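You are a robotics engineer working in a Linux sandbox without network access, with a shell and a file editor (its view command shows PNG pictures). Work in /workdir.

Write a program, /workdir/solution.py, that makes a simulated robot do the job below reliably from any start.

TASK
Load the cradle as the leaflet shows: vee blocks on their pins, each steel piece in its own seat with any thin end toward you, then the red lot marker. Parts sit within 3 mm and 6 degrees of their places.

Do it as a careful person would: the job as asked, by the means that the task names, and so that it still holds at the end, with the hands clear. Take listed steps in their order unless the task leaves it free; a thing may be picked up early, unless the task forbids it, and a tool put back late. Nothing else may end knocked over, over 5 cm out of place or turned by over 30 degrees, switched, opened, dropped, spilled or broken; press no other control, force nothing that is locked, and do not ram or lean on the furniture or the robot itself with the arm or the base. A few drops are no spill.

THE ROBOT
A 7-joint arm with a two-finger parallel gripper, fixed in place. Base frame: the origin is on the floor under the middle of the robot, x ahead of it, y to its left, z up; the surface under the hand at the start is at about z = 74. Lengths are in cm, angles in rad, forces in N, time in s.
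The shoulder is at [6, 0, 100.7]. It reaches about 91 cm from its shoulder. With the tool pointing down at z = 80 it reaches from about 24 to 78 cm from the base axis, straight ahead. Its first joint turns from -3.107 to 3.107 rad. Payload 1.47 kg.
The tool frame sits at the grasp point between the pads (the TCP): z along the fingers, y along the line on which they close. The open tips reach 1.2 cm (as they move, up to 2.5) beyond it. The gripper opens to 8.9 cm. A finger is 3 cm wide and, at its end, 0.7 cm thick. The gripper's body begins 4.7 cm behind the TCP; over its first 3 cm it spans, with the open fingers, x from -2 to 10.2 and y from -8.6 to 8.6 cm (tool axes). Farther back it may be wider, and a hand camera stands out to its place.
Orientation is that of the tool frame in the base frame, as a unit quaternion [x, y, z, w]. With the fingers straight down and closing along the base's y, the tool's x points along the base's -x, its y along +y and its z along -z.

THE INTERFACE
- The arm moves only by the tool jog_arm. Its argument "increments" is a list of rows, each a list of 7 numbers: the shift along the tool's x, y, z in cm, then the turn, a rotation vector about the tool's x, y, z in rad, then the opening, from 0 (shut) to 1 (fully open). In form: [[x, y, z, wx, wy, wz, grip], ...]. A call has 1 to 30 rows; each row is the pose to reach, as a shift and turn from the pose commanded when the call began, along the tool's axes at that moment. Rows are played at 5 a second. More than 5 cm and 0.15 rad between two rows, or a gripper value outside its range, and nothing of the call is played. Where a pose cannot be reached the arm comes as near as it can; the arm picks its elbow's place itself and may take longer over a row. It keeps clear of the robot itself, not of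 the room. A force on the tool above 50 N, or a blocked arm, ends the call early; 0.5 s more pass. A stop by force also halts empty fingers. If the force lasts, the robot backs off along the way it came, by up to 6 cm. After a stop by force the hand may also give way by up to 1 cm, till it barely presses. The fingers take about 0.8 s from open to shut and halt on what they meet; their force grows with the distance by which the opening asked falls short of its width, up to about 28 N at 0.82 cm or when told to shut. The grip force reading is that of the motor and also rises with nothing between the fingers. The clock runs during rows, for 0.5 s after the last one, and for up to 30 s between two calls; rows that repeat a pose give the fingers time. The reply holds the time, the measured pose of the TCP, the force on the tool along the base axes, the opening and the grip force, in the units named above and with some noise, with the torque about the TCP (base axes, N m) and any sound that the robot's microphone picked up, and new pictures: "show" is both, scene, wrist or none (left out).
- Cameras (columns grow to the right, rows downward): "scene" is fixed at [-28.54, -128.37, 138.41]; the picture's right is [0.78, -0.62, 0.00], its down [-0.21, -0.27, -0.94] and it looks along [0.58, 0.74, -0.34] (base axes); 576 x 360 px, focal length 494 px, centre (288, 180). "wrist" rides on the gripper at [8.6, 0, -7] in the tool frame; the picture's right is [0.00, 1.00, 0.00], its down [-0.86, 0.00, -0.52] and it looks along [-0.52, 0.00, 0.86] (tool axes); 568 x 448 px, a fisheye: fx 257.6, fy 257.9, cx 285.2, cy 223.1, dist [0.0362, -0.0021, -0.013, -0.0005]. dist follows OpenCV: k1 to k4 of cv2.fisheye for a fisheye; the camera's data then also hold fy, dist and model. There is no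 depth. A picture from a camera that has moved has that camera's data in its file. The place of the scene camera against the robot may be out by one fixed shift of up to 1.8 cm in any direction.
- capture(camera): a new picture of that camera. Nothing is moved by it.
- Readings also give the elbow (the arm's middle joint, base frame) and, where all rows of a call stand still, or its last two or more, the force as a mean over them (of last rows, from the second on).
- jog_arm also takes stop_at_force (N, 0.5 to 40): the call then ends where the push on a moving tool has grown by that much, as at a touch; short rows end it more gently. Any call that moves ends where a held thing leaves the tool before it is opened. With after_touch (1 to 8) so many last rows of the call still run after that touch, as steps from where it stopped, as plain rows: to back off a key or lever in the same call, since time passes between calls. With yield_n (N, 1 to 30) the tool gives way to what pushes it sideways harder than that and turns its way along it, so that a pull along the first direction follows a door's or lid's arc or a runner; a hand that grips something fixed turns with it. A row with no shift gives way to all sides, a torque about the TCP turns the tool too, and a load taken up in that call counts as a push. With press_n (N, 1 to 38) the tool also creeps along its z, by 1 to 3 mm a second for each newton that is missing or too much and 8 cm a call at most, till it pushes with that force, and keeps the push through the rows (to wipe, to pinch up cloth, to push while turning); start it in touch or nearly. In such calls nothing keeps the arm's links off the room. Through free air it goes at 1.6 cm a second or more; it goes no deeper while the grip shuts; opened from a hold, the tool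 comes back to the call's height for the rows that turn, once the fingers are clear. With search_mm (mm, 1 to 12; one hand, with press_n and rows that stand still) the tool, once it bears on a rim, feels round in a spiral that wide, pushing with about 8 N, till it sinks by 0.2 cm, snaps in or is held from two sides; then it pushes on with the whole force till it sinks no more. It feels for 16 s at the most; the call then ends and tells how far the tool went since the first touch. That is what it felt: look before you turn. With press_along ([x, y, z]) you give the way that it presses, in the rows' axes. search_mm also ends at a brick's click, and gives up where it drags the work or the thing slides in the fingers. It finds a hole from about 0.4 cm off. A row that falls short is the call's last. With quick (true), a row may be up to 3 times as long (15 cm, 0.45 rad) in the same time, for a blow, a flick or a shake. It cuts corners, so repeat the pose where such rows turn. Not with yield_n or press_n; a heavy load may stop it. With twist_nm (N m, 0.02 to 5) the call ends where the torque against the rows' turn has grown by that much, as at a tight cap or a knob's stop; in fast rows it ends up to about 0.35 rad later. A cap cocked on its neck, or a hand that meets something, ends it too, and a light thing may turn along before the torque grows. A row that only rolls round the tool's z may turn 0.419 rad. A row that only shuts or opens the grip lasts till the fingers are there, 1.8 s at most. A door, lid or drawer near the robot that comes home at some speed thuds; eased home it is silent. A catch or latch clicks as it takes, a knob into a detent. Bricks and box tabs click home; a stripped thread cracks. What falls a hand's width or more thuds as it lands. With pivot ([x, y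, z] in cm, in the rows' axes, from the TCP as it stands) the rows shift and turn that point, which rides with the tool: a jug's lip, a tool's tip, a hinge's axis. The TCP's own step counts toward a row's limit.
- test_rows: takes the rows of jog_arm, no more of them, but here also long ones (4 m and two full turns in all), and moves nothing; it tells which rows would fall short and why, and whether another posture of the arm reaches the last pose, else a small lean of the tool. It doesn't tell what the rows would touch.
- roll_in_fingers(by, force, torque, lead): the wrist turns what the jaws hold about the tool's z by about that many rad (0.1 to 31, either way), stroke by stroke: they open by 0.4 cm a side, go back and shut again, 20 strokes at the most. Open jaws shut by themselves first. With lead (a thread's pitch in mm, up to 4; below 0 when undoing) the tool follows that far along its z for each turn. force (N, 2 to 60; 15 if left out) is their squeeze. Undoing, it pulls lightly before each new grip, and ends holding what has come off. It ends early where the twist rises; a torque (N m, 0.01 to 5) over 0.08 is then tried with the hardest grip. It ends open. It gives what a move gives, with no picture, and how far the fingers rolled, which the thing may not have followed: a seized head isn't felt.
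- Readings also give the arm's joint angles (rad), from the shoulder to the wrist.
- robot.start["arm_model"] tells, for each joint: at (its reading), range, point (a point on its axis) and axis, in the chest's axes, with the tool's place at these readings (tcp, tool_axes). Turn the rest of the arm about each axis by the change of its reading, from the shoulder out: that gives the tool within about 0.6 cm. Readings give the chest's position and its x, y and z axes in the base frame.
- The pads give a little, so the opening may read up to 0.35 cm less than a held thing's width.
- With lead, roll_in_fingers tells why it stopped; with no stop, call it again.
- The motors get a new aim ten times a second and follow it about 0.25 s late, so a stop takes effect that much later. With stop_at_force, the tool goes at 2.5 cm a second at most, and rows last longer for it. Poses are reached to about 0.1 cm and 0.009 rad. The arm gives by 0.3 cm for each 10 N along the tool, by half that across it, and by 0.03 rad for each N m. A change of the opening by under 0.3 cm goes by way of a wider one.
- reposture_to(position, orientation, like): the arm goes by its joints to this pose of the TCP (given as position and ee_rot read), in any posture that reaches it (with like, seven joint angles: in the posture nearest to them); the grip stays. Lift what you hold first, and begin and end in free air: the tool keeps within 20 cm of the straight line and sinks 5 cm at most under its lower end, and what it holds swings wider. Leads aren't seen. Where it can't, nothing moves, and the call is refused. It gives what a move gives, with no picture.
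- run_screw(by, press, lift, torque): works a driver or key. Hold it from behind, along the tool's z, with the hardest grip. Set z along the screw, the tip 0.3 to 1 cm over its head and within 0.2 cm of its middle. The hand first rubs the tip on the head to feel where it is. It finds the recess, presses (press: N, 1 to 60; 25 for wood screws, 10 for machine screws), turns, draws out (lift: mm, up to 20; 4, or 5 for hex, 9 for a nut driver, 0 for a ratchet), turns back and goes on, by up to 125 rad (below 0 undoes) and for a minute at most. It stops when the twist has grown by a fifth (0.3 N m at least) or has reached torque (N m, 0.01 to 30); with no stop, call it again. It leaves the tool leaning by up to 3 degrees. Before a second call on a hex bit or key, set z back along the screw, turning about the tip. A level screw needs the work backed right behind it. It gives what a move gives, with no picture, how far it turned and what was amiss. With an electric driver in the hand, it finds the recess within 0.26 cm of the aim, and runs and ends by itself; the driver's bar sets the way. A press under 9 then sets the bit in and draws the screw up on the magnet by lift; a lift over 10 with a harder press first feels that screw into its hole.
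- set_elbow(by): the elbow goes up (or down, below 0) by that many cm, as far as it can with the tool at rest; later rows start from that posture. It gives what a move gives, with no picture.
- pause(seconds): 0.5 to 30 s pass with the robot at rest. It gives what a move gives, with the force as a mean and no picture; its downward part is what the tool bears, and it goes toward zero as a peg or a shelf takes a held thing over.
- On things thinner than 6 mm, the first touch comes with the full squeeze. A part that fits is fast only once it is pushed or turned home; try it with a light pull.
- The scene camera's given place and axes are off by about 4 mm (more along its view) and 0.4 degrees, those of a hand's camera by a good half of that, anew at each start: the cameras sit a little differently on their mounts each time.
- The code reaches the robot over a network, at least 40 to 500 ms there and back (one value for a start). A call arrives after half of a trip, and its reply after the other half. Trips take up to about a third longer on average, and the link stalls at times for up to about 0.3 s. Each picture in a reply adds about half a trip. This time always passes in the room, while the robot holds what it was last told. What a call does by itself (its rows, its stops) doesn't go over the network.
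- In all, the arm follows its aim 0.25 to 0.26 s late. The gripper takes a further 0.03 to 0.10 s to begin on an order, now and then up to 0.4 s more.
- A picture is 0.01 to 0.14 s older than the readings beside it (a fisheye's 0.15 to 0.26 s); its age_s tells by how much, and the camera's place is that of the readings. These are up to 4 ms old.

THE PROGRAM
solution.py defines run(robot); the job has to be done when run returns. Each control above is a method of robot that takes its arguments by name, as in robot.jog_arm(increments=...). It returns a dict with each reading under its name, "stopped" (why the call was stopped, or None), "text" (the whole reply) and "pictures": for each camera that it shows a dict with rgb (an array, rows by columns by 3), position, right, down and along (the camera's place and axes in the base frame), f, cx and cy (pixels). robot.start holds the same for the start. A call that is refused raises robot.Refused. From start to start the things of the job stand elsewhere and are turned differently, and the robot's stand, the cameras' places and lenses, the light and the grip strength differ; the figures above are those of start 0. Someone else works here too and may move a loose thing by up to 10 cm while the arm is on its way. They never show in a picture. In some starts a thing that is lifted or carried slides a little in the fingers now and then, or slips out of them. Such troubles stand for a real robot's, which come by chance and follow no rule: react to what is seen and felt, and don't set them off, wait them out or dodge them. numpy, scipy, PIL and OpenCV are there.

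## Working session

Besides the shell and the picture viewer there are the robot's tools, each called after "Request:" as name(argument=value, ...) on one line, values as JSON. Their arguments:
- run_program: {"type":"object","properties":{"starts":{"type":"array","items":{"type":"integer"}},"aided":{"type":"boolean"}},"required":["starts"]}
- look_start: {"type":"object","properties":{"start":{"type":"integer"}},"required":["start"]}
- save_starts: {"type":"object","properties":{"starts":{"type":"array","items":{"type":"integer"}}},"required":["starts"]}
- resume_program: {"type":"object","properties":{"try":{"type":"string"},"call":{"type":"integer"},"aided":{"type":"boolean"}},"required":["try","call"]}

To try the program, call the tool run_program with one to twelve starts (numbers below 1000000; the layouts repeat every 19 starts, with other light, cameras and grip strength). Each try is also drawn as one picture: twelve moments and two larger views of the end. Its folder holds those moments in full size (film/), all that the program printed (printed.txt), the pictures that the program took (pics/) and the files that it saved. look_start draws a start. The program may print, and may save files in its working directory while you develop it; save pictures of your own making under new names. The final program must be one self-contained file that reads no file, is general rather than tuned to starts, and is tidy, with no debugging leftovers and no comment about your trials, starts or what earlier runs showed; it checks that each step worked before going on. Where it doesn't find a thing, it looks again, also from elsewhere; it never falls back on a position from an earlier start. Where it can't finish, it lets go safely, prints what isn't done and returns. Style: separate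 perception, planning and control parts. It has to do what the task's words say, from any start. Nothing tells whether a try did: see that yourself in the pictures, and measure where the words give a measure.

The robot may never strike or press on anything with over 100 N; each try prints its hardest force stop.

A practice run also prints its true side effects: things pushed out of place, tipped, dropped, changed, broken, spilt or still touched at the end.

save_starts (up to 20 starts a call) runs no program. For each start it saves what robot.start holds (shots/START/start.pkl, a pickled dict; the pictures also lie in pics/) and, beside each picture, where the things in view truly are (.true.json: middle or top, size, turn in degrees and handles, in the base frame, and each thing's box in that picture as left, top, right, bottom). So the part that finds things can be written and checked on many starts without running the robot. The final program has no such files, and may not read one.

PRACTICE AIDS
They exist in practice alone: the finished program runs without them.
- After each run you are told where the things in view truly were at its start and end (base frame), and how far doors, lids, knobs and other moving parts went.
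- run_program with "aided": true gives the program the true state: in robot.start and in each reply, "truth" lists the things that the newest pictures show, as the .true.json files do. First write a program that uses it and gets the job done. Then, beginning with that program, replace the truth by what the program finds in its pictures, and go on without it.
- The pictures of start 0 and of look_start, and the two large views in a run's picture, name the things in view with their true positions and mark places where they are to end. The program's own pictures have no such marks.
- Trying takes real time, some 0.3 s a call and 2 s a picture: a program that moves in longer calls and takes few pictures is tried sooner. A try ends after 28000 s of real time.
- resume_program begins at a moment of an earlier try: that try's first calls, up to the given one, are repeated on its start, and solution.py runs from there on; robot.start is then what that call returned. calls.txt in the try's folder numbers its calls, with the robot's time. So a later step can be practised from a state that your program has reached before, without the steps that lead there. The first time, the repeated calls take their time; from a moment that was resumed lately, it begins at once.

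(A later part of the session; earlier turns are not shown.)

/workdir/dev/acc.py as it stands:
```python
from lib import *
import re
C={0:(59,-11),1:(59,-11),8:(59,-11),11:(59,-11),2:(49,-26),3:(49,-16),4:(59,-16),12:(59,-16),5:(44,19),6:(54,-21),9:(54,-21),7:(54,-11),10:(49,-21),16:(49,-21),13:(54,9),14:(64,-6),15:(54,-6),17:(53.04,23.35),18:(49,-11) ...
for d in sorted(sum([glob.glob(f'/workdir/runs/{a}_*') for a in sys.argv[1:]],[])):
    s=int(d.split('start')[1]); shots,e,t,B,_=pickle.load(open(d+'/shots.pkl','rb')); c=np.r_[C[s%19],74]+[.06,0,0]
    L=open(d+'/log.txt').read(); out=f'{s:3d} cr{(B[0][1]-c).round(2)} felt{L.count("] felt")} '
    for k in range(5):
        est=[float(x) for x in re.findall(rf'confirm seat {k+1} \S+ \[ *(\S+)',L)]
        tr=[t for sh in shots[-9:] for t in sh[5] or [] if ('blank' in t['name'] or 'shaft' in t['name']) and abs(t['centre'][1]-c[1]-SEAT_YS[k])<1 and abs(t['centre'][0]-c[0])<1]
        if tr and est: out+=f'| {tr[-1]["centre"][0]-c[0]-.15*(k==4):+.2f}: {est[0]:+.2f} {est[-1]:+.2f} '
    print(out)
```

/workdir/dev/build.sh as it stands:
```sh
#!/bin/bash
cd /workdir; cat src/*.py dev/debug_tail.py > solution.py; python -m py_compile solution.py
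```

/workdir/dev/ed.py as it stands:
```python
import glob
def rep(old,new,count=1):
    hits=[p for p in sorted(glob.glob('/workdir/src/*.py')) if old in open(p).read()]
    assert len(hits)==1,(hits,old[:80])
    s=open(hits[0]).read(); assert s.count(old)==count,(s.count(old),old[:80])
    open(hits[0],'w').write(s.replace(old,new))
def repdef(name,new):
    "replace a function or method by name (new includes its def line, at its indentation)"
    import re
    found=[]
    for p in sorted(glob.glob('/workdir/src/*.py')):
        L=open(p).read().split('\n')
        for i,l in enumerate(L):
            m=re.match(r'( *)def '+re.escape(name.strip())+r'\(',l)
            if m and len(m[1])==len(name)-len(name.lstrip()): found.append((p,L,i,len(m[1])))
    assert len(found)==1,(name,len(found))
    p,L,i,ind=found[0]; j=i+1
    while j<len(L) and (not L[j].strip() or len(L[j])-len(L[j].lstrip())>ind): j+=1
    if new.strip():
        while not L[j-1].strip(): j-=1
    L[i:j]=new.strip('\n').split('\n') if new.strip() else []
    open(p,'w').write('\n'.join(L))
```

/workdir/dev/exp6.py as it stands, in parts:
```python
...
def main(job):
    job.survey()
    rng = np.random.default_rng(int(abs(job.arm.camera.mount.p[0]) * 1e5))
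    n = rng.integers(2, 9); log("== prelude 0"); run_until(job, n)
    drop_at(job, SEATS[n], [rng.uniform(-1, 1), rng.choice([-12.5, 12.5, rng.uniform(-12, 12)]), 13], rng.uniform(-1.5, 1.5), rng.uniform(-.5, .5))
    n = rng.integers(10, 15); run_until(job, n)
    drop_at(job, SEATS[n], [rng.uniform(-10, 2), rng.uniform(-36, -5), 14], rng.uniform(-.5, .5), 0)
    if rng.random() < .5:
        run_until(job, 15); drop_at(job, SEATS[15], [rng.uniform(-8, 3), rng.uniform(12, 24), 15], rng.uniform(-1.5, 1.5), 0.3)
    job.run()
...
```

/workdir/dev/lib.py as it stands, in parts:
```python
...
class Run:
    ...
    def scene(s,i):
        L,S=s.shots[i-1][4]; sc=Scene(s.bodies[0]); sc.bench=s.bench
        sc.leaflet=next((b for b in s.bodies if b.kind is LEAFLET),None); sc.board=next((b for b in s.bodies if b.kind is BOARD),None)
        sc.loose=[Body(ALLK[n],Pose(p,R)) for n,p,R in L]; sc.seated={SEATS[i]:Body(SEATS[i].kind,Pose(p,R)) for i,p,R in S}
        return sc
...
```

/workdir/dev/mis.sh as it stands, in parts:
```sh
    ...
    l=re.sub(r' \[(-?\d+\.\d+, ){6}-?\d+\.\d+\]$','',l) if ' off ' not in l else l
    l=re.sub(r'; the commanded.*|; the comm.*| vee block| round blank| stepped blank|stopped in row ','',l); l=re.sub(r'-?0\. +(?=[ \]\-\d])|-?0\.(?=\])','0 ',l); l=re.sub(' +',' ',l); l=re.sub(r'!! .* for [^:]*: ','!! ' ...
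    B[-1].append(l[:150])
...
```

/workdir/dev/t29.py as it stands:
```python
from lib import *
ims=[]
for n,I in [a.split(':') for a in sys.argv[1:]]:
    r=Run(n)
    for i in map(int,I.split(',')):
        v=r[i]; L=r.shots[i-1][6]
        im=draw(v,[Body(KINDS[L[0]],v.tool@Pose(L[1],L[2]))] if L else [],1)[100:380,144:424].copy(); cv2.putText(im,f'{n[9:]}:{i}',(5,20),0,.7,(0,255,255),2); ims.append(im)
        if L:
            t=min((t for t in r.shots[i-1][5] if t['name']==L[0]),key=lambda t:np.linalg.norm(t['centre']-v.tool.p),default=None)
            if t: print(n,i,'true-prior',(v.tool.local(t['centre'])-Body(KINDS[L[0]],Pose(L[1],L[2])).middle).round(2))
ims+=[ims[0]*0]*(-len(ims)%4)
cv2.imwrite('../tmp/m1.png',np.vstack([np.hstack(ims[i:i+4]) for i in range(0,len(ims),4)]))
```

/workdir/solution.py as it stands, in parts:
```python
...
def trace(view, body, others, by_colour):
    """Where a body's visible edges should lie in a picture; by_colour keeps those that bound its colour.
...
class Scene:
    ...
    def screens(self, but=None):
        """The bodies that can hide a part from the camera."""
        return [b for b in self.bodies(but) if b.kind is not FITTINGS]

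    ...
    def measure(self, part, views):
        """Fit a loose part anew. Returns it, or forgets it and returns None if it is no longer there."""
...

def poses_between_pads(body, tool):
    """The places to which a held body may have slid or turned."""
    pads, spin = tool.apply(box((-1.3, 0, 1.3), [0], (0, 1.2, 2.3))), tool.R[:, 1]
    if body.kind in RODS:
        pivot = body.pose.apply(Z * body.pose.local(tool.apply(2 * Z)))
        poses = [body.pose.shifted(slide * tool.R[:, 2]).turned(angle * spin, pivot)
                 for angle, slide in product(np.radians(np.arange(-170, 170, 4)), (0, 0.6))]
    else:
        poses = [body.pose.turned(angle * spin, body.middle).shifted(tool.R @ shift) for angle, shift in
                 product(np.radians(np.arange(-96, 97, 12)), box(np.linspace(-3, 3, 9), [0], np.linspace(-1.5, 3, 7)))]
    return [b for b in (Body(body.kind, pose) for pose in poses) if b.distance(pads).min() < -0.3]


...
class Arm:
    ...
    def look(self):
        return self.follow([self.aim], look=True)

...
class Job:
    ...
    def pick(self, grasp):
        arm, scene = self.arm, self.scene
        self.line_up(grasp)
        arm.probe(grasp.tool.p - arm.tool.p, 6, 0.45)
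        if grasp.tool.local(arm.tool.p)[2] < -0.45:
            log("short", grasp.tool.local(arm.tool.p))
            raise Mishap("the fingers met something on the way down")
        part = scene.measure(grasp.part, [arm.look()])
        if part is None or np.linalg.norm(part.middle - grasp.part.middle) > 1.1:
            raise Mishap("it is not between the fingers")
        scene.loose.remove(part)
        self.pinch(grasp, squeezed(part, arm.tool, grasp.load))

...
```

Request:
run_program(starts=[1,3,5,7,10,11,13,15], aided=true)

```text
start 1: the program ran to its end; ended at 1516 s after 272 calls; force stops 0; side effects: none; picture: runs/025_start1/film.png
truly, at the start (base frame, cm): low vee block middle [48.4, 30.8, 75.3], turned 5.0 degrees; low vee block middle [41.2, -10.0, 75.3], turned -105.0 degrees; low vee block middle [40.9, 22.6, 75.3], turned -139.0 degrees; low vee block middle [66.2, 15.0, 75.3], turned 15.0 degrees; low vee block middle [40.1, -2.7, 75.3], turned 0.0 degrees; low vee block middle [45.9, 12.8, 75.3], turned -127.0 degrees; low vee block middle [56.8, 21.8, 75.3], turned 111.0 degrees; high vee block middle [75.4, 19.9, 75.6], turned 159.0 degrees; high vee block middle [50.9, 19.1, 75.6], turned 43.0 degrees; low vee block middle [66.4, 24.6, 75.3], turned -128.0 degrees; lot marker middle [70.4, -11.2, 76.2], turned 133.0 degrees; dark round blank middle [65.9, -50.2, 76.7], turned -152.0 degrees; bright round blank middle [43.0, -32.0, 75.3], turned 107.0 degrees; rusty stepped blank middle [43.6, -25.7, 75.5], turned 90.0 degrees; rusty stepped blank middle [50.2, -57.7, 76.3], turned -169.0 degrees; flanged shaft middle [58.5, -47.6, 76.6], turned 17.0 degrees
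truly, at the end (base frame, cm): low vee block middle [48.4, 30.8, 75.3], turned 5.0 degrees; low vee block middle [63.3, -4.8, 77.7], turned 90.0 degrees; low vee block middle [54.9, 1.4, 77.7], turned -90.0 degrees; low vee block middle [63.3, 1.4, 77.7], turned 90.0 degrees; low vee block middle [63.3, -11.0, 77.7], turned 90.0 degrees; low vee block middle [63.3, -17.2, 77.7], turned -90.0 degrees; low vee block middle [63.3, -23.4, 77.7], turned 90.0 degrees; high vee block middle [75.4, 19.9, 75.6], turned 159.0 degrees; high vee block middle [50.9, 19.1, 75.6], turned 43.0 degrees; low vee block middle [60.8, -7.8, 75.3], turned -85.0 degrees; lot marker middle [70.4, -11.2, 76.2], turned 133.0 degrees; dark round blank middle [65.9, -50.2, 76.7], turned -152.0 degrees; bright round blank middle [43.0, -32.0, 75.3], turned 107.0 degrees; rusty stepped blank middle [43.6, -25.7, 75.5], turned 90.0 degrees; rusty stepped blank middle [50.2, -57.7, 76.3], turned -169.0 degrees; flanged shaft middle [58.5, -47.6, 76.6], turned 17.0 degrees
15 mishaps; [169] !! GAVE UP

start 3: the program ran to its end; ended at 739 s after 293 calls; force stops 0; side effects: none; picture: runs/025_start3/film.png
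truly, at the start (base frame, cm): low vee block middle [38.2, -4.6, 75.3], turned -67.0 degrees; low vee block middle [49.9, 24.0, 75.3], turned -71.0 degrees; low vee block middle [34.1, 7.1, 75.3], turned -104.0 degrees; low vee block middle [39.8, 4.8, 75.3], turned 52.0 degrees; low vee block middle [56.7, 12.0, 75.3], turned -68.0 degrees; low vee block middle [45.3, 17.8, 75.3], turned -167.0 degrees; low vee block middle [36.1, 14.6, 75.3], turned 88.0 degrees; high vee block middle [28.5, 1.5, 75.6], turned -115.0 degrees; high vee block middle [59.9, 28.8, 75.6], turned 122.0 degrees; low vee block middle [40.5, 22.9, 75.3], turned -153.0 degrees; lot marker middle [59.3, -6.2, 76.2], turned -71.0 degrees; dark round blank middle [50.8, -49.8, 76.8], turned 4.0 degrees; bright round blank middle [35.2, -35.2, 75.3], turned -50.0 degrees; rusty stepped blank middle [58.1, -38.9, 75.5], turned 2.0 degrees; rusty stepped blank middle [38.5, -51.9, 76.9], turned 4.0 degrees; flanged shaft middle [33.7, -15.1, 75.4], turned -55.0 degrees
truly, at the end (base frame, cm): low vee block middle [44.9, -28.4, 77.7], turned -90.0 degrees; low vee block middle [53.3, -22.2, 77.7], turned -90.0 degrees; low vee block middle [53.3, -16.0, 77.7], turned 90.0 degrees; low vee block middle [44.9, -3.6, 77.7], turned -90.0 degrees; low vee block middle [53.3, -28.4, 77.7], turned 90.0 degrees; high vee block middle [44.9, -16.0, 78.0], turned -90.0 degrees; high vee block middle [44.9, -22.2, 78.0], turned -90.0 degrees; low vee block middle [44.9, -9.8, 77.7], turned -90.0 degrees; lot marker middle [49.1, 1.0, 78.6], turned -176.0 degrees; dark round blank middle [49.1, -3.6, 79.6], turned 90.0 degrees; bright round blank middle [49.0, -9.8, 79.5], turned 90.0 degrees; rusty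 stepped blank middle [49.1, -16.0, 79.7], turned -90.0 degrees; rusty stepped blank middle [49.0, -22.2, 79.7], turned -90.0 degrees; flanged shaft middle [49.2, -28.4, 79.4], turned -90.0 degrees; leaflet middle [77.4, -10.7, 87.3], turned -82.0 degrees; notched board middle [44.6, -50.2, 74.9], turned 4.0 degrees
3 mishaps; [142] !! The cradle is loaded.

start 5: the program ran to its end; ended at 779 s after 317 calls; force stops 0; side effects: none; picture: runs/025_start5/film.png
truly, at the start (base frame, cm): low vee block middle [37.3, 60.8, 75.3], turned -119.0 degrees; low vee block middle [54.8, 25.1, 75.3], turned 59.0 degrees; low vee block middle [46.8, 56.2, 75.3], turned 121.0 degrees; low vee block middle [32.4, 60.1, 75.3], turned 85.0 degrees; low vee block middle [44.8, 49.2, 75.3], turned -107.0 degrees; low vee block middle [32.7, 30.9, 75.3], turned -18.0 degrees; low vee block middle [54.1, 32.3, 75.3], turned 130.0 degrees; high vee block middle [30.1, 49.9, 75.6], turned 93.0 degrees; high vee block middle [28.3, 22.9, 75.6], turned -170.0 degrees; low vee block middle [53.7, 43.9, 75.3], turned 149.0 degrees; lot marker middle [53.2, 66.3, 76.2], turned -67.0 degrees; dark round blank middle [33.3, 1.6, 75.4], turned -11.0 degrees; bright round blank middle [30.8, 14.9, 75.3], turned -97.0 degrees; rusty stepped blank middle [41.7, -15.1, 76.1], turned -91.0 degrees; rusty stepped blank middle [31.8, -22.7, 76.0], turned -166.0 degrees; flanged shaft middle [63.6, -11.1, 75.4], turned -134.0 degrees
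truly, at the end (base frame, cm): low vee block middle [39.9, 6.6, 77.7], turned -90.0 degrees; low vee block middle [48.3, 25.2, 77.7], turned 90.0 degrees; low vee block middle [39.9, 31.4, 77.7], turned 90.0 degrees; low vee block middle [39.9, 25.2, 77.7], turned 90.0 degrees; low vee block middle [48.3, 6.6, 77.7], turned -90.0 degrees; low vee block middle [48.3, 19.0, 77.7], turned 90.0 degrees; low vee block middle [48.3, 31.4, 77.7], turned 90.0 degrees; high vee block middle [39.9, 12.8, 78.0], turned 90.0 degrees; high vee block middle [39.9, 19.0, 78.0], turned -90.0 degrees; low vee block middle [48.3, 12.8, 77.7], turned -90.0 degrees; lot marker middle [44.1, 36.0, 78.6], turned -36.0 degrees; dark round blank middle [44.2, 31.4, 79.6], turned -90.0 degrees; bright round blank middle [44.0, 25.2, 79.5], turned -90.0 degrees; rusty stepped blank middle [44.2, 12.8, 79.7], turned -90.0 degrees; rusty stepped blank middle [44.1, 19.0, 79.7], turned -90.0 degrees; flanged shaft middle [44.3, 6.6, 79.4], turned -90.0 degrees
3 mishaps; [150] !! The cradle is loaded.

start 7: the program ran to its end; ended at 923 s after 310 calls; force stops 0; side effects: none; picture: runs/025_start7/film.png
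truly, at the start (base frame, cm): low vee block middle [38.7, 11.7, 75.3], turned -81.0 degrees; low vee block middle [46.6, 32.9, 75.3], turned -112.0 degrees; low vee block middle [62.8, 2.5, 75.3], turned 74.0 degrees; low vee block middle [78.6, 17.8, 75.3], turned -136.0 degrees; low vee block middle [35.5, 22.8, 75.3], turned 110.0 degrees; low vee block middle [40.3, 25.5, 75.3], turned 92.0 degrees; low vee block middle [42.7, 6.2, 75.3], turned 160.0 degrees; high vee block middle [65.8, 22.7, 75.6], turned 130.0 degrees; high vee block middle [52.1, 19.3, 75.6], turned 48.0 degrees; low vee block middle [68.4, 15.4, 75.3], turned 136.0 degrees; lot marker middle [41.9, -2.9, 76.2], turned 162.0 degrees; dark round blank middle [37.8, -24.1, 75.4], turned -112.0 degrees; bright round blank middle [36.4, -37.2, 75.9], turned 97.0 degrees; rusty stepped blank middle [68.2, -50.3, 75.5], turned 166.0 degrees; rusty stepped blank middle [42.8, -31.5, 75.5], turned 90.0 degrees; flanged shaft middle [38.4, -52.0, 75.8], turned 105.0 degrees
truly, at the end (base frame, cm): low vee block middle [58.3, -17.2, 77.7], turned -90.0 degrees; low vee block middle [49.9, -4.8, 77.7], turned -90.0 degrees; low vee block middle [58.3, 1.4, 77.7], turned 90.0 degrees; low vee block middle [49.9, -23.4, 77.7], turned 90.0 degrees; low vee block middle [58.3, -23.4, 77.7], turned 90.0 degrees; low vee block middle [49.9, 1.4, 77.7], turned -90.0 degrees; low vee block middle [58.3, -4.8, 77.7], turned -90.0 degrees; high vee block middle [49.9, -17.2, 78.0], turned -90.0 degrees; high vee block middle [49.9, -11.0, 78.0], turned 90.0 degrees; low vee block middle [58.3, -11.0, 77.7], turned 90.0 degrees; lot marker middle [54.1, 6.0, 78.6], turned -19.0 degrees; dark round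 blank middle [54.0, 1.4, 79.6], turned -90.0 degrees; bright round blank middle [54.0, -4.8, 79.5], turned 90.0 degrees; rusty stepped blank middle [54.1, -17.2, 79.7], turned -90.0 degrees; rusty stepped blank middle [54.0, -11.0, 79.7], turned -90.0 degrees; flanged shaft middle [54.2, -23.4, 79.4], turned -90.0 degrees
4 mishaps; [148] !! The cradle is loaded.

start 10: the program ran to its end; ended at 831 s after 342 calls; force stops 0; side effects: none; picture: runs/025_start10/film.png
truly, at the start (base frame, cm): low vee block middle [27.2, 1.2, 75.3], turned 77.0 degrees; low vee block middle [63.6, -13.3, 75.3], turned -59.0 degrees; low vee block middle [79.3, 7.7, 75.3], turned -32.0 degrees; low vee block middle [67.7, 5.0, 75.3], turned 176.0 degrees; low vee block middle [57.4, 13.8, 75.3], turned -147.0 degrees; low vee block middle [32.7, -2.7, 75.3], turned 163.0 degrees; low vee block middle [51.4, 2.7, 75.3], turned 16.0 degrees; high vee block middle [37.9, 22.5, 75.6], turned -16.0 degrees; high vee block middle [69.6, 21.5, 75.6], turned 56.0 degrees; low vee block middle [58.9, -0.4, 75.3], turned 109.0 degrees; lot marker middle [39.8, -6.9, 76.2], turned -26.0 degrees; dark round blank middle [33.2, -37.7, 75.4], turned 163.0 degrees; bright round blank middle [43.8, -63.0, 75.3], turned 95.0 degrees; rusty stepped blank middle [65.0, -51.5, 75.5], turned 13.0 degrees; rusty stepped blank middle [30.9, -23.6, 75.5], turned -131.0 degrees; flanged shaft middle [53.8, -43.7, 75.4], turned 91.0 degrees
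truly, at the end (base frame, cm): low vee block middle [44.9, -8.6, 77.7], turned 90.0 degrees; low vee block middle [53.3, -14.8, 77.7], turned 90.0 degrees; low vee block middle [44.9, -33.4, 77.7], turned -90.0 degrees; low vee block middle [53.3, -33.4, 77.7], turned 90.0 degrees; low vee block middle [44.9, -14.8, 77.7], turned -90.0 degrees; low vee block middle [53.3, -27.2, 77.7], turned -90.0 degrees; low vee block middle [53.3, -21.0, 77.7], turned 90.0 degrees; high vee block middle [44.9, -21.0, 78.0], turned 90.0 degrees; high vee block middle [44.9, -27.2, 78.0], turned 90.0 degrees; low vee block middle [53.3, -8.6, 77.7], turned -90.0 degrees; lot marker middle [49.1, -4.0, 78.6], turned -172.0 degrees; dark round blank middle [49.1, -8.6, 79.6], turned -90.0 degrees; bright round blank middle [49.1, -14.8, 79.5], turned 90.0 degrees; rusty stepped blank middle [49.2, -27.2, 79.7], turned -90.0 degrees; rusty stepped blank middle [49.1, -21.0, 79.7], turned -90.0 degrees; flanged shaft middle [49.2, -33.4, 79.4], turned 90.0 degrees
4 mishaps; [157] !! The cradle is loaded.

start 11: the program ran to its end; ended at 794 s after 297 calls; force stops 0; side effects: none; picture: runs/025_start11/film.png
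truly, at the start (base frame, cm): low vee block middle [68.7, 18.8, 75.3], turned 114.0 degrees; low vee block middle [58.2, 16.4, 75.3], turned -75.0 degrees; low vee block middle [68.6, -0.2, 75.3], turned 19.0 degrees; low vee block middle [83.0, 32.2, 75.3], turned 53.0 degrees; low vee block middle [47.6, 27.9, 75.3], turned 3.0 degrees; low vee block middle [66.7, 12.2, 75.3], turned 170.0 degrees; low vee block middle [52.7, 21.7, 75.3], turned -68.0 degrees; high vee block middle [42.1, 11.3, 75.6], turned -14.0 degrees; high vee block middle [46.6, 1.4, 75.6], turned 33.0 degrees; low vee block middle [41.3, 20.8, 75.3], turned 10.0 degrees; lot marker middle [51.6, 33.4, 76.2], turned -14.0 degrees; dark round blank middle [47.1, -49.9, 76.6], turned -178.0 degrees; bright round blank middle [45.8, -39.6, 75.9], turned -98.0 degrees; rusty stepped blank middle [69.0, -36.6, 75.5], turned -11.0 degrees; rusty stepped blank middle [36.6, -26.1, 75.5], turned 171.0 degrees; flanged shaft middle [53.8, -32.5, 75.4], turned 85.0 degrees
truly, at the end (base frame, cm): low vee block middle [63.3, -17.2, 77.7], turned -90.0 degrees; low vee block middle [63.3, -11.0, 77.7], turned -90.0 degrees; low vee block middle [63.3, 1.4, 77.7], turned -90.0 degrees; low vee block middle [54.9, -23.4, 77.7], turned 90.0 degrees; low vee block middle [54.9, -4.8, 77.7], turned -90.0 degrees; low vee block middle [63.3, -4.8, 77.7], turned -90.0 degrees; low vee block middle [63.3, -23.4, 77.7], turned -90.0 degrees; high vee block middle [54.9, -17.2, 78.0], turned 90.0 degrees; high vee block middle [54.9, -11.0, 78.0], turned 90.0 degrees; low vee block middle [54.9, 1.4, 77.7], turned 90.0 degrees; lot marker middle [59.1, 6.0, 78.6], turned 46.0 degrees; dark round blank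 middle [59.0, 1.4, 79.6], turned -90.0 degrees; bright round blank middle [59.1, -4.8, 79.5], turned -90.0 degrees; rusty stepped blank middle [58.9, -17.2, 79.7], turned -90.0 degrees; rusty stepped blank middle [59.1, -11.0, 79.7], turned -90.0 degrees; flanged shaft middle [59.1, -23.4, 79.4], turned -90.0 degrees
3 mishaps; [144] !! The cradle is loaded.

start 13: the program ran to its end; ended at 807 s after 289 calls; force stops 0; side effects: none; picture: runs/025_start13/film.png
truly, at the start (base frame, cm): low vee block middle [59.2, 32.2, 75.3], turned 108.0 degrees; low vee block middle [44.5, 20.0, 75.3], turned 81.0 degrees; low vee block middle [34.2, 34.9, 75.3], turned -99.0 degrees; low vee block middle [55.4, 43.1, 75.3], turned -96.0 degrees; low vee block middle [49.1, 54.4, 75.3], turned -119.0 degrees; low vee block middle [64.3, 49.4, 75.3], turned 70.0 degrees; low vee block middle [64.0, 23.0, 75.3], turned 80.0 degrees; high vee block middle [39.1, 28.3, 75.6], turned -145.0 degrees; high vee block middle [74.9, 39.3, 75.6], turned 40.0 degrees; low vee block middle [47.1, 34.0, 75.3], turned 158.0 degrees; lot marker middle [42.4, 13.0, 76.2], turned -38.0 degrees; dark round blank middle [62.5, -1.5, 75.4], turned 175.0 degrees; bright round blank middle [40.0, -30.8, 76.7], turned 14.0 degrees; rusty stepped blank middle [35.8, -10.5, 75.5], turned -55.0 degrees; rusty stepped blank middle [32.9, 6.6, 75.5], turned 164.0 degrees; flanged shaft middle [64.1, -31.2, 75.8], turned -72.0 degrees
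truly, at the end (base frame, cm): low vee block middle [58.3, 9.0, 77.7], turned -90.0 degrees; low vee block middle [58.3, 15.2, 77.7], turned 90.0 degrees; low vee block middle [58.3, -3.4, 77.7], turned -90.0 degrees; low vee block middle [49.9, 21.4, 77.7], turned -90.0 degrees; low vee block middle [49.9, -3.4, 77.7], turned -90.0 degrees; low vee block middle [49.9, 15.2, 77.7], turned 90.0 degrees; low vee block middle [58.3, 21.4, 77.7], turned 90.0 degrees; high vee block middle [49.9, 9.0, 78.0], turned -90.0 degrees; high vee block middle [49.9, 2.8, 78.0], turned 90.0 degrees; low vee block middle [58.3, 2.8, 77.7], turned -90.0 degrees; lot marker middle [54.1, 26.0, 78.6], turned 37.0 degrees; dark round blank middle [54.2, 21.4, 79.6], turned -90.0 degrees; bright round blank middle [54.1, 15.2, 79.5], turned 90.0 degrees; rusty stepped blank middle [54.1, 2.8, 79.7], turned -90.0 degrees; rusty stepped blank middle [54.1, 9.0, 79.7], turned -90.0 degrees; flanged shaft middle [54.2, -3.4, 79.4], turned -90.0 degrees
2 mishaps; [135] !! The cradle is loaded.

start 15: the program ran to its end; ended at 839 s after 300 calls; force stops 0; side effects: none; picture: runs/025_start15/film.png
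truly, at the start (base frame, cm): low vee block middle [64.8, 6.8, 75.3], turned 133.0 degrees; low vee block middle [52.7, 17.1, 75.3], turned 124.0 degrees; low vee block middle [37.7, 39.4, 75.3], turned -158.0 degrees; low vee block middle [64.0, -0.4, 75.3], turned -80.0 degrees; low vee block middle [40.4, -6.7, 75.3], turned -62.0 degrees; low vee block middle [62.1, 32.2, 75.3], turned -144.0 degrees; low vee block middle [43.7, 37.1, 75.3], turned 75.0 degrees; high vee block middle [40.4, 11.7, 75.6], turned -20.0 degrees; high vee block middle [44.0, 23.8, 75.6], turned 131.0 degrees; low vee block middle [34.1, 24.7, 75.3], turned 86.0 degrees; lot marker middle [35.6, 1.7, 76.2], turned -39.0 degrees; dark round blank middle [55.3, -38.5, 76.8], turned 0.0 degrees; bright round blank middle [40.8, -26.4, 75.3], turned 82.0 degrees; rusty stepped blank middle [69.3, -36.7, 75.5], turned 23.0 degrees; rusty stepped blank middle [61.9, -26.7, 75.7], turned -178.0 degrees; flanged shaft middle [49.1, -38.3, 76.6], turned 0.0 degrees
truly, at the end (base frame, cm): low vee block middle [58.3, 6.4, 77.7], turned 90.0 degrees; low vee block middle [58.3, -12.2, 77.7], turned -90.0 degrees; low vee block middle [49.9, -18.4, 77.7], turned -90.0 degrees; low vee block middle [58.3, 0.2, 77.7], turned 90.0 degrees; low vee block middle [58.3, -6.0, 77.7], turned 90.0 degrees; low vee block middle [49.9, 6.4, 77.7], turned -90.0 degrees; low vee block middle [49.9, 0.2, 77.7], turned 90.0 degrees; high vee block middle [49.9, -6.0, 78.0], turned 90.0 degrees; high vee block middle [49.9, -12.2, 78.0], turned -90.0 degrees; low vee block middle [58.3, -18.4, 77.7], turned 90.0 degrees; lot marker middle [54.1, 11.0, 78.6], turned 52.0 degrees; dark round blank middle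 [54.0, 6.4, 79.6], turned 90.0 degrees; bright round blank middle [54.1, 0.2, 79.5], turned 90.0 degrees; rusty stepped blank middle [54.0, -12.2, 79.7], turned 90.0 degrees; rusty stepped blank middle [54.1, -6.0, 79.7], turned -90.0 degrees; flanged shaft middle [54.2, -18.4, 79.4], turned -90.0 degrees
3 mishaps; [150] !! The cradle is loaded.
```

```bash
cd /workdir/dev; sed -E 's/ \[(-?[0-9.]+, ){6}-?[0-9.]+\]$//; s/ +/ /g' ../runs/025_start1/log.txt | grep -v "confirm\| off " | sed -n '/on purpose/,$p' | head -40 | cut -c1-150; for s in 3 5 7 10 11 13 15; do echo "# $s"; sed -E 's/ +/ /g; s/ vee block| round blank| stepped blank//' ../runs/025_start$s/log.txt | awk '/!!/{print; f=1} f&&/ grasp /{print} /] home/{f=0}' | sed -E 's/(grasp [a-z ]+ [0-9.]+) \[[^]]*\]/\1/; s/ in \[.*//' | cut -c1-110 | grep -v "is loaded"; done
```

```text
[43] !! dropped on purpose near pins 2 [ 0.06 12.5 13. ]
[43] == x for near pins 2 230.2
[51] measure low vee block 0.83 [0.01 0.02 0. ]
[51] grasp low vee block 10.6 [-0.14 54.63 76.85 0. 0. 0.24] 6.6 4.4 at [1.8 3.3 1.3] up [-0. 0. 1.] in [0.8 0. 1.56]
[52] measure low vee block 0.0 [ 0. -0.03 0. ]
[52] !! it is not between the fingers
[52] == x for near pins 2 318.7
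[60] measure low vee block 0.81 [-0.02 -0.01 0. ]
[60] grasp low vee block 12.9 [-0.14 54.61 76.85 0. 0. 0.24] 6.6 4.4 at [1.8 3.2 1.3] up [-0. 0. 1.] in [0.8 0. 1.56]
[61] measure low vee block 0.0 [-0.02 -0.02 0. ]
[61] !! it is not between the fingers
[61] == x for near pins 2 409.9
[69] measure low vee block 0.82 [ 0.01 -0.01 -0. ]
[69] grasp low vee block 15.3 [-0.14 54.6 76.85 0. 0. 0.24] 6.6 4.4 at [1.8 3.3 1.3] up [-0. 0. 1.] in [ 0.8 -0. 1.56]
[70] measure low vee block 0.0 [ 0. -0.01 -0. ]
[70] !! it is not between the fingers
[70] == x for near pins 2 501.1
[78] measure low vee block 0.83 [-0.03 -0. 0. ]
[78] grasp low vee block 17.9 [-0.14 54.61 76.85 -0. -0. 0.24] 6.6 4.4 at [1.8 3.3 1.3] up [0. 0. 1.] in [0.8 0. 1.56]
[79] measure low vee block 0.0 [-0.01 -0.03 0. ]
[79] !! it is not between the fingers
[79] == x for near pins 2 592.5
[87] measure low vee block 0.84 [-0.03 -0.03 0. ]
[87] grasp low vee block 20.5 [-0.14 54.61 76.85 0. 0. 0.24] 6.6 4.4 at [1.8 3.2 1.3] up [-0. 0. 1.] in [ 0.8 -0. 1.56]
[88] measure low vee block 0.0 [-0.01 0.02 0. ]
[88] !! it is not between the fingers
[88] == x for near pins 2 684.3
[96] measure low vee block 0.83 [0.02 0.02 0. ]
[96] grasp low vee block 23.0 [-0.14 54.64 76.85 0. 0. 0.24] 6.6 4.4 at [1.8 3.3 1.3] up [-0. 0. 1.] in [0.8 0. 1.56]
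[97] measure low vee block 0.0 [-0.02 -0.02 0. ]
[97] !! it is not between the fingers
[97] == x for near pins 2 775.6
[105] measure low vee block 0.81 [-0.06 -0.01 0. ]
[105] grasp low vee block 25.2 [-0.14 54.59 76.85 -0. -0. 0.23] 6.6 4.4 at [1.8 3.2 1.3] up [0. 0. 1.] in [0.8 0. 1.56]
[106] measure low vee block 0.0 [ 0.03 -0.01 -0. ]
[106] !! it is not between the fingers
[106] == x for near pins 2 867.0
[106] unwound [-0.05 0.02 0.02] [-0. -0.01 -0. ]
[114] measure low vee block 0.82 [-0.02 -0.05 -0. ]
[114] grasp low vee block 28.0 [-0.14 54.62 76.85 0. 0. 0.24] 6.6 4.4 at [1.8 3.2 1.3] up [-0. 0. 1.] in [ 0.8 -0. 1.56]
# 3
[23] !! dropped on purpose far pins 3 [ 0.54 -12.5 13. ]
[31] grasp low 5.0 6.1 2.0 at [ 0.5 -6.9 1.3] up [0. 0. 1.]
[62] !! stopped in row 8: the held thing left the tool
[66] grasp high 21.2 6.6 4.4 at [-25.1 15.5 1. ] up [-0. 1. 0.]
[70] grasp high 10.8 6.6 4.4 at [-0. 34. 1.] up [-0. 1. 0.]
[87] !! dropped on purpose seat 1 [ -8.82 -11.63 14. ]
[97] grasp dark 0.8 5.0 2.8 at [ -7.9 -12. 4.4] up [-0.88 -0. 0.47]
# 5
[23] !! it is not between the fingers
[31] grasp low 0.1 4.2 2.0 at [-9.2 5.9 1.3] up [0. 0. 1.]
[32] !! dropped on purpose far pins 3 [ 0.54 -12.5 13. ]
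[40] grasp low 4.5 2.6 2.0 at [ -0.6 -12. 1.3] up [0. 0. 1.]
[87] !! dropped on purpose seat 1 [ -8.82 -11.63 14. ]
[97] grasp dark 0.7 5.0 2.8 at [ -8.8 -12.6 4. ] up [-0.91 -0. 0.42]
# 7
[38] !! dropped on purpose near pins 1 [ 0.27 -12.5 13. ]
[46] grasp low 5.7 2.6 2.0 at [ 0. -9.2 1.3] up [0. 0. 1.]
[80] !! dropped on purpose seat 1 [ -7.28 -33.5 14. ]
[86] grasp dark 4.9 5.0 2.8 at [ -7.7 -32.2 2.1] up [-1. 0. -0.]
[89] !! it swings in the fingers
[92] grasp dark 6.2 4.0 2.8 at [ -7.9 -32. 2.1] up [1. 0. 0.01]
[132] !! dropped on purpose the end pin [-4.41 22.65 15. ]
[140] grasp lot marker 0.1 4.8 2.6 at [-4.6 22.6 2.1] up [0. 0. 1.]
# 10
[43] !! dropped on purpose near pins 2 [-0.3 12.5 13. ]
[51] grasp low 20.0 6.6 4.4 at [-1. 9.3 1. ] up [-0. 1. -0.]
[55] grasp low 13.3 6.6 4.4 at [ 6.1 33.9 1. ] up [-0. 1. 0.]
[90] !! dropped on purpose seat 2 [ -5.66 -29.48 14. ]
[96] grasp bright 0.1 4.8 2.6 at [ -9.1 -34.2 3.2] up [-1. 0. -0.05]
[132] !! stopped in row 14: the held thing left the tool
[140] grasp lot marker 4.3 4.8 2.6 at [-11.8 16.3 1.3] up [-0. 1. 0.]
[141] !! dropped on purpose the end pin [ 1.73 16.94 15. ]
[149] grasp lot marker 9.1 3.8 2.6 at [19.2 32.3 1.3] up [-0. 1. -0.]
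# 11
[13] !! it is not between the fingers
[21] grasp low 0.6 4.2 2.0 at [15.1 3.3 1.3] up [ 0. -0. 1.]
[52] !! dropped on purpose near pins 2 [ 0.06 12.5 13. ]
[60] grasp low 4.5 2.6 2.0 at [-0.4 2.1 1.3] up [0. 0. 1.]
[117] !! dropped on purpose seat 5 [ -2.85 -18.06 14. ]
[127] grasp flanged shaft 1.7 3.0 2.4 at [ -2.8 -18. 3.8] up [ 1. -0. -0.06]
# 13
[23] !! dropped on purpose far pins 3 [ 0.54 -12.5 13. ]
[31] grasp low 1.0 5.1 2.0 at [ 0.4 -10.4 1.3] up [0. 0. 1.]
[77] !! dropped on purpose seat 1 [ -8.82 -11.63 14. ]
[87] grasp dark 2.1 4.0 2.8 at [ -8.6 -10.2 4. ] up [-0.91 -0.01 0.41]
# 15
[23] !! it is not between the fingers
[31] grasp low 0.1 4.2 2.0 at [-12.7 8.5 1.3] up [-0. 0. 1.]
[37] !! dropped on purpose far pins 4 [ 0.83 -12.5 13. ]
[45] grasp low 21.4 6.1 2.0 at [ 1.2 -2.8 2.2] up [-1. 0. -0.]
[53] grasp low 6.8 4.2 2.0 at [-14.2 -10. 2.2] up [-1. 0. -0.]
[115] !! dropped on purpose seat 4 [ -0.34 -17.49 14. ]
[125] grasp rusty 1.4 4.2 3.0 at [ -1.2 -22. 1.5] up [ 1. -0. 0.]
```

```bash
cd /workdir/dev && python t29.py 025_start1:52 024_start35:60,62 025_start7:87,88,89,94 024_start25:102; sed -E 's/ \[(-?[0-9.]+, ){6}-?[0-9.]+\]$//; s/ +/ /g' ../runs/025_start7/log.txt | awk -F'[][]' '($2>=86 && $2<=96)' | cut -c1-150
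```

```text
024_start35 60 true-prior [ 0.06 -0.03 -0.02]
024_start35 62 true-prior [ 0.08 -0.02 -0.08]
025_start7 88 true-prior [-0.06  0.    0.62]
025_start7 94 true-prior [-0.2  -0.01  0.17]
[86] measure dark round blank 0.75 [ 0.03 -0.04 0. ]
[86] grasp dark round blank 4.9 [-0.81 59.51 78.25 -0.14 0.16 0.72] 5.0 2.8 at [ -7.7 -32.2 2.1] up [-1. 0. -0.] in [-0. -0. 2.26]
[87] measure dark round blank 0.6 [ 0.12 -0.01 -0. ]
[87] shut 2.78 [0.4, -0.6, 7.5] [ 0.13 -0.1 -0.27]
[88] held [0.06 0.16 0.72] [0.12 0.01 0.45] 0.32
[89] measure dark round blank 0.62 [-0.33 0.18 0. ]
[89] !! it swings in the fingers
[89] == x for seat 1 572.9
[92] measure dark round blank 0.81 [ 0.05 -0.03 0.33]
[92] grasp dark round blank 6.2 [-0.84 58.25 78.25 0.28 -0.05 0.73] 4.0 2.8 at [ -7.9 -32. 2.1] up [1. 0. 0.01] in [ 0.68 -0. 2.41]
[93] measure dark round blank 0.7 [0.03 0.01 0. ]
[93] shut 2.8 [1.0, 0.6, 3.9] [ 0.04 0. -0.1 ]
[94] held [0.51 0.65 0.65] [-0.05 0.01 -0.09] 0.03
[95] held [0.73 0.73 0.73] [ 0. 0. -0.] -0.0
[95] down [-0.01 -0.06 0.4 ]
[96] home 0.6 [-0.04 0.02 -0. ]
```

View /workdir/tmp/m1.png

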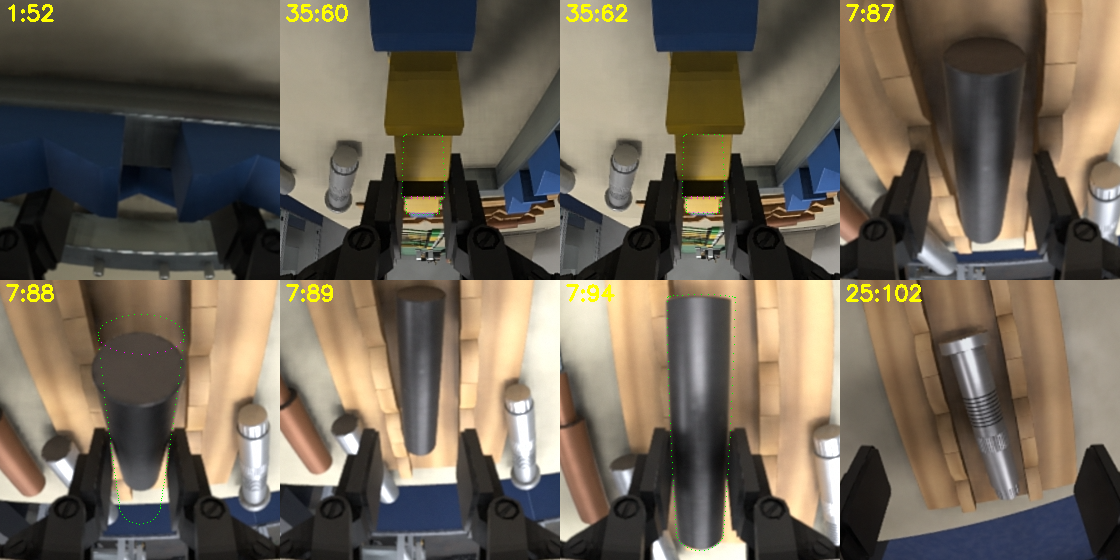

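```bash
cd /workdir/dev && python - <<'E'
from ed import *
rep('''        part = scene.measure(grasp.part, [arm.look()])
''','''        part, view = grasp.part, arm.look()
        if shows_enough(view, part, scene.screens(part)):
            part = scene.measure(part, [view])
''')
rep('''def poses_between_pads(''','''def shows_enough(view, body, others):
    """Whether there is enough of a body's outline in view to judge by."""
    rim = trace(view, body, others, True)
    return rim is not None and len(rim.points) >= 6 * body.solid.radius


def poses_between_pads(''')
E
sed -i 's/int(abs(job.arm.camera.mount.p\[0\]) \* 1e5)/int(abs(job.arm.camera.error[1]) * 1e7)/; s/, 13\], rng.uniform(-1.5, 1.5), rng.uniform(-.5, .5))/, 14], rng.uniform(-1.5, 1.5), rng.choice([-1,1])*rng.uniform(.4, .8))/' exp6.py; ./build.sh; cat exp6.py >> ../solution.py; python acc.py 025
```

```text
  1 cr[ 0.    0.01 -0.01] felt0 
 10 cr[ 0.04  0.09 -0.04] felt2 | +0.04: +0.09 +0.01 | +0.04: +0.02 -0.07 | +0.04: +0.07 +0.05 | +0.14: +0.12 +0.14 | -0.01: +0.02 +0.03 
 11 cr[ 0.04  0.04 -0.01] felt8 | -0.06: +0.06 +0.04 | +0.04: +0.03 -0.00 | +0.04: +0.09 +0.03 | -0.16: -0.08 -0.12 | -0.11: -0.05 -0.03 
 13 cr[ 0.02  0.06 -0.03] felt6 | +0.14: +0.13 +0.14 | +0.04: +0.05 +0.04 | +0.04: +0.02 +0.01 | +0.04: -0.02 +0.02 | -0.01: -0.03 +0.02 
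 15 cr[ 0.01  0.   -0.02] felt1 | -0.06: -0.00 -0.02 | +0.04: +0.02 -0.01 | +0.04: +0.03 +0.03 | -0.06: -0.06 -0.03 | -0.01: +0.03 +0.03 
  3 cr[ 0.01  0.01 -0.01] felt0 | +0.04: +0.08 +0.12 | -0.06: -0.01 -0.04 | +0.04: +0.03 +0.04 | -0.06: -0.03 -0.05 | -0.01: +0.07 +0.04 
  5 cr[ 0.01  0.   -0.02] felt3 | +0.14: +0.07 +0.11 | -0.06: -0.08 -0.04 | +0.04: -0.01 +0.03 | +0.14: +0.11 +0.19 | +0.09: +0.09 +0.10 
  7 cr[-0.    0.03 -0.02] felt1 | -0.06: +0.00 -0.03 | -0.06: -0.04 -0.08 | -0.06: -0.02 -0.03 | +0.04: +0.00 +0.05 | -0.01: -0.02 +0.02 
```

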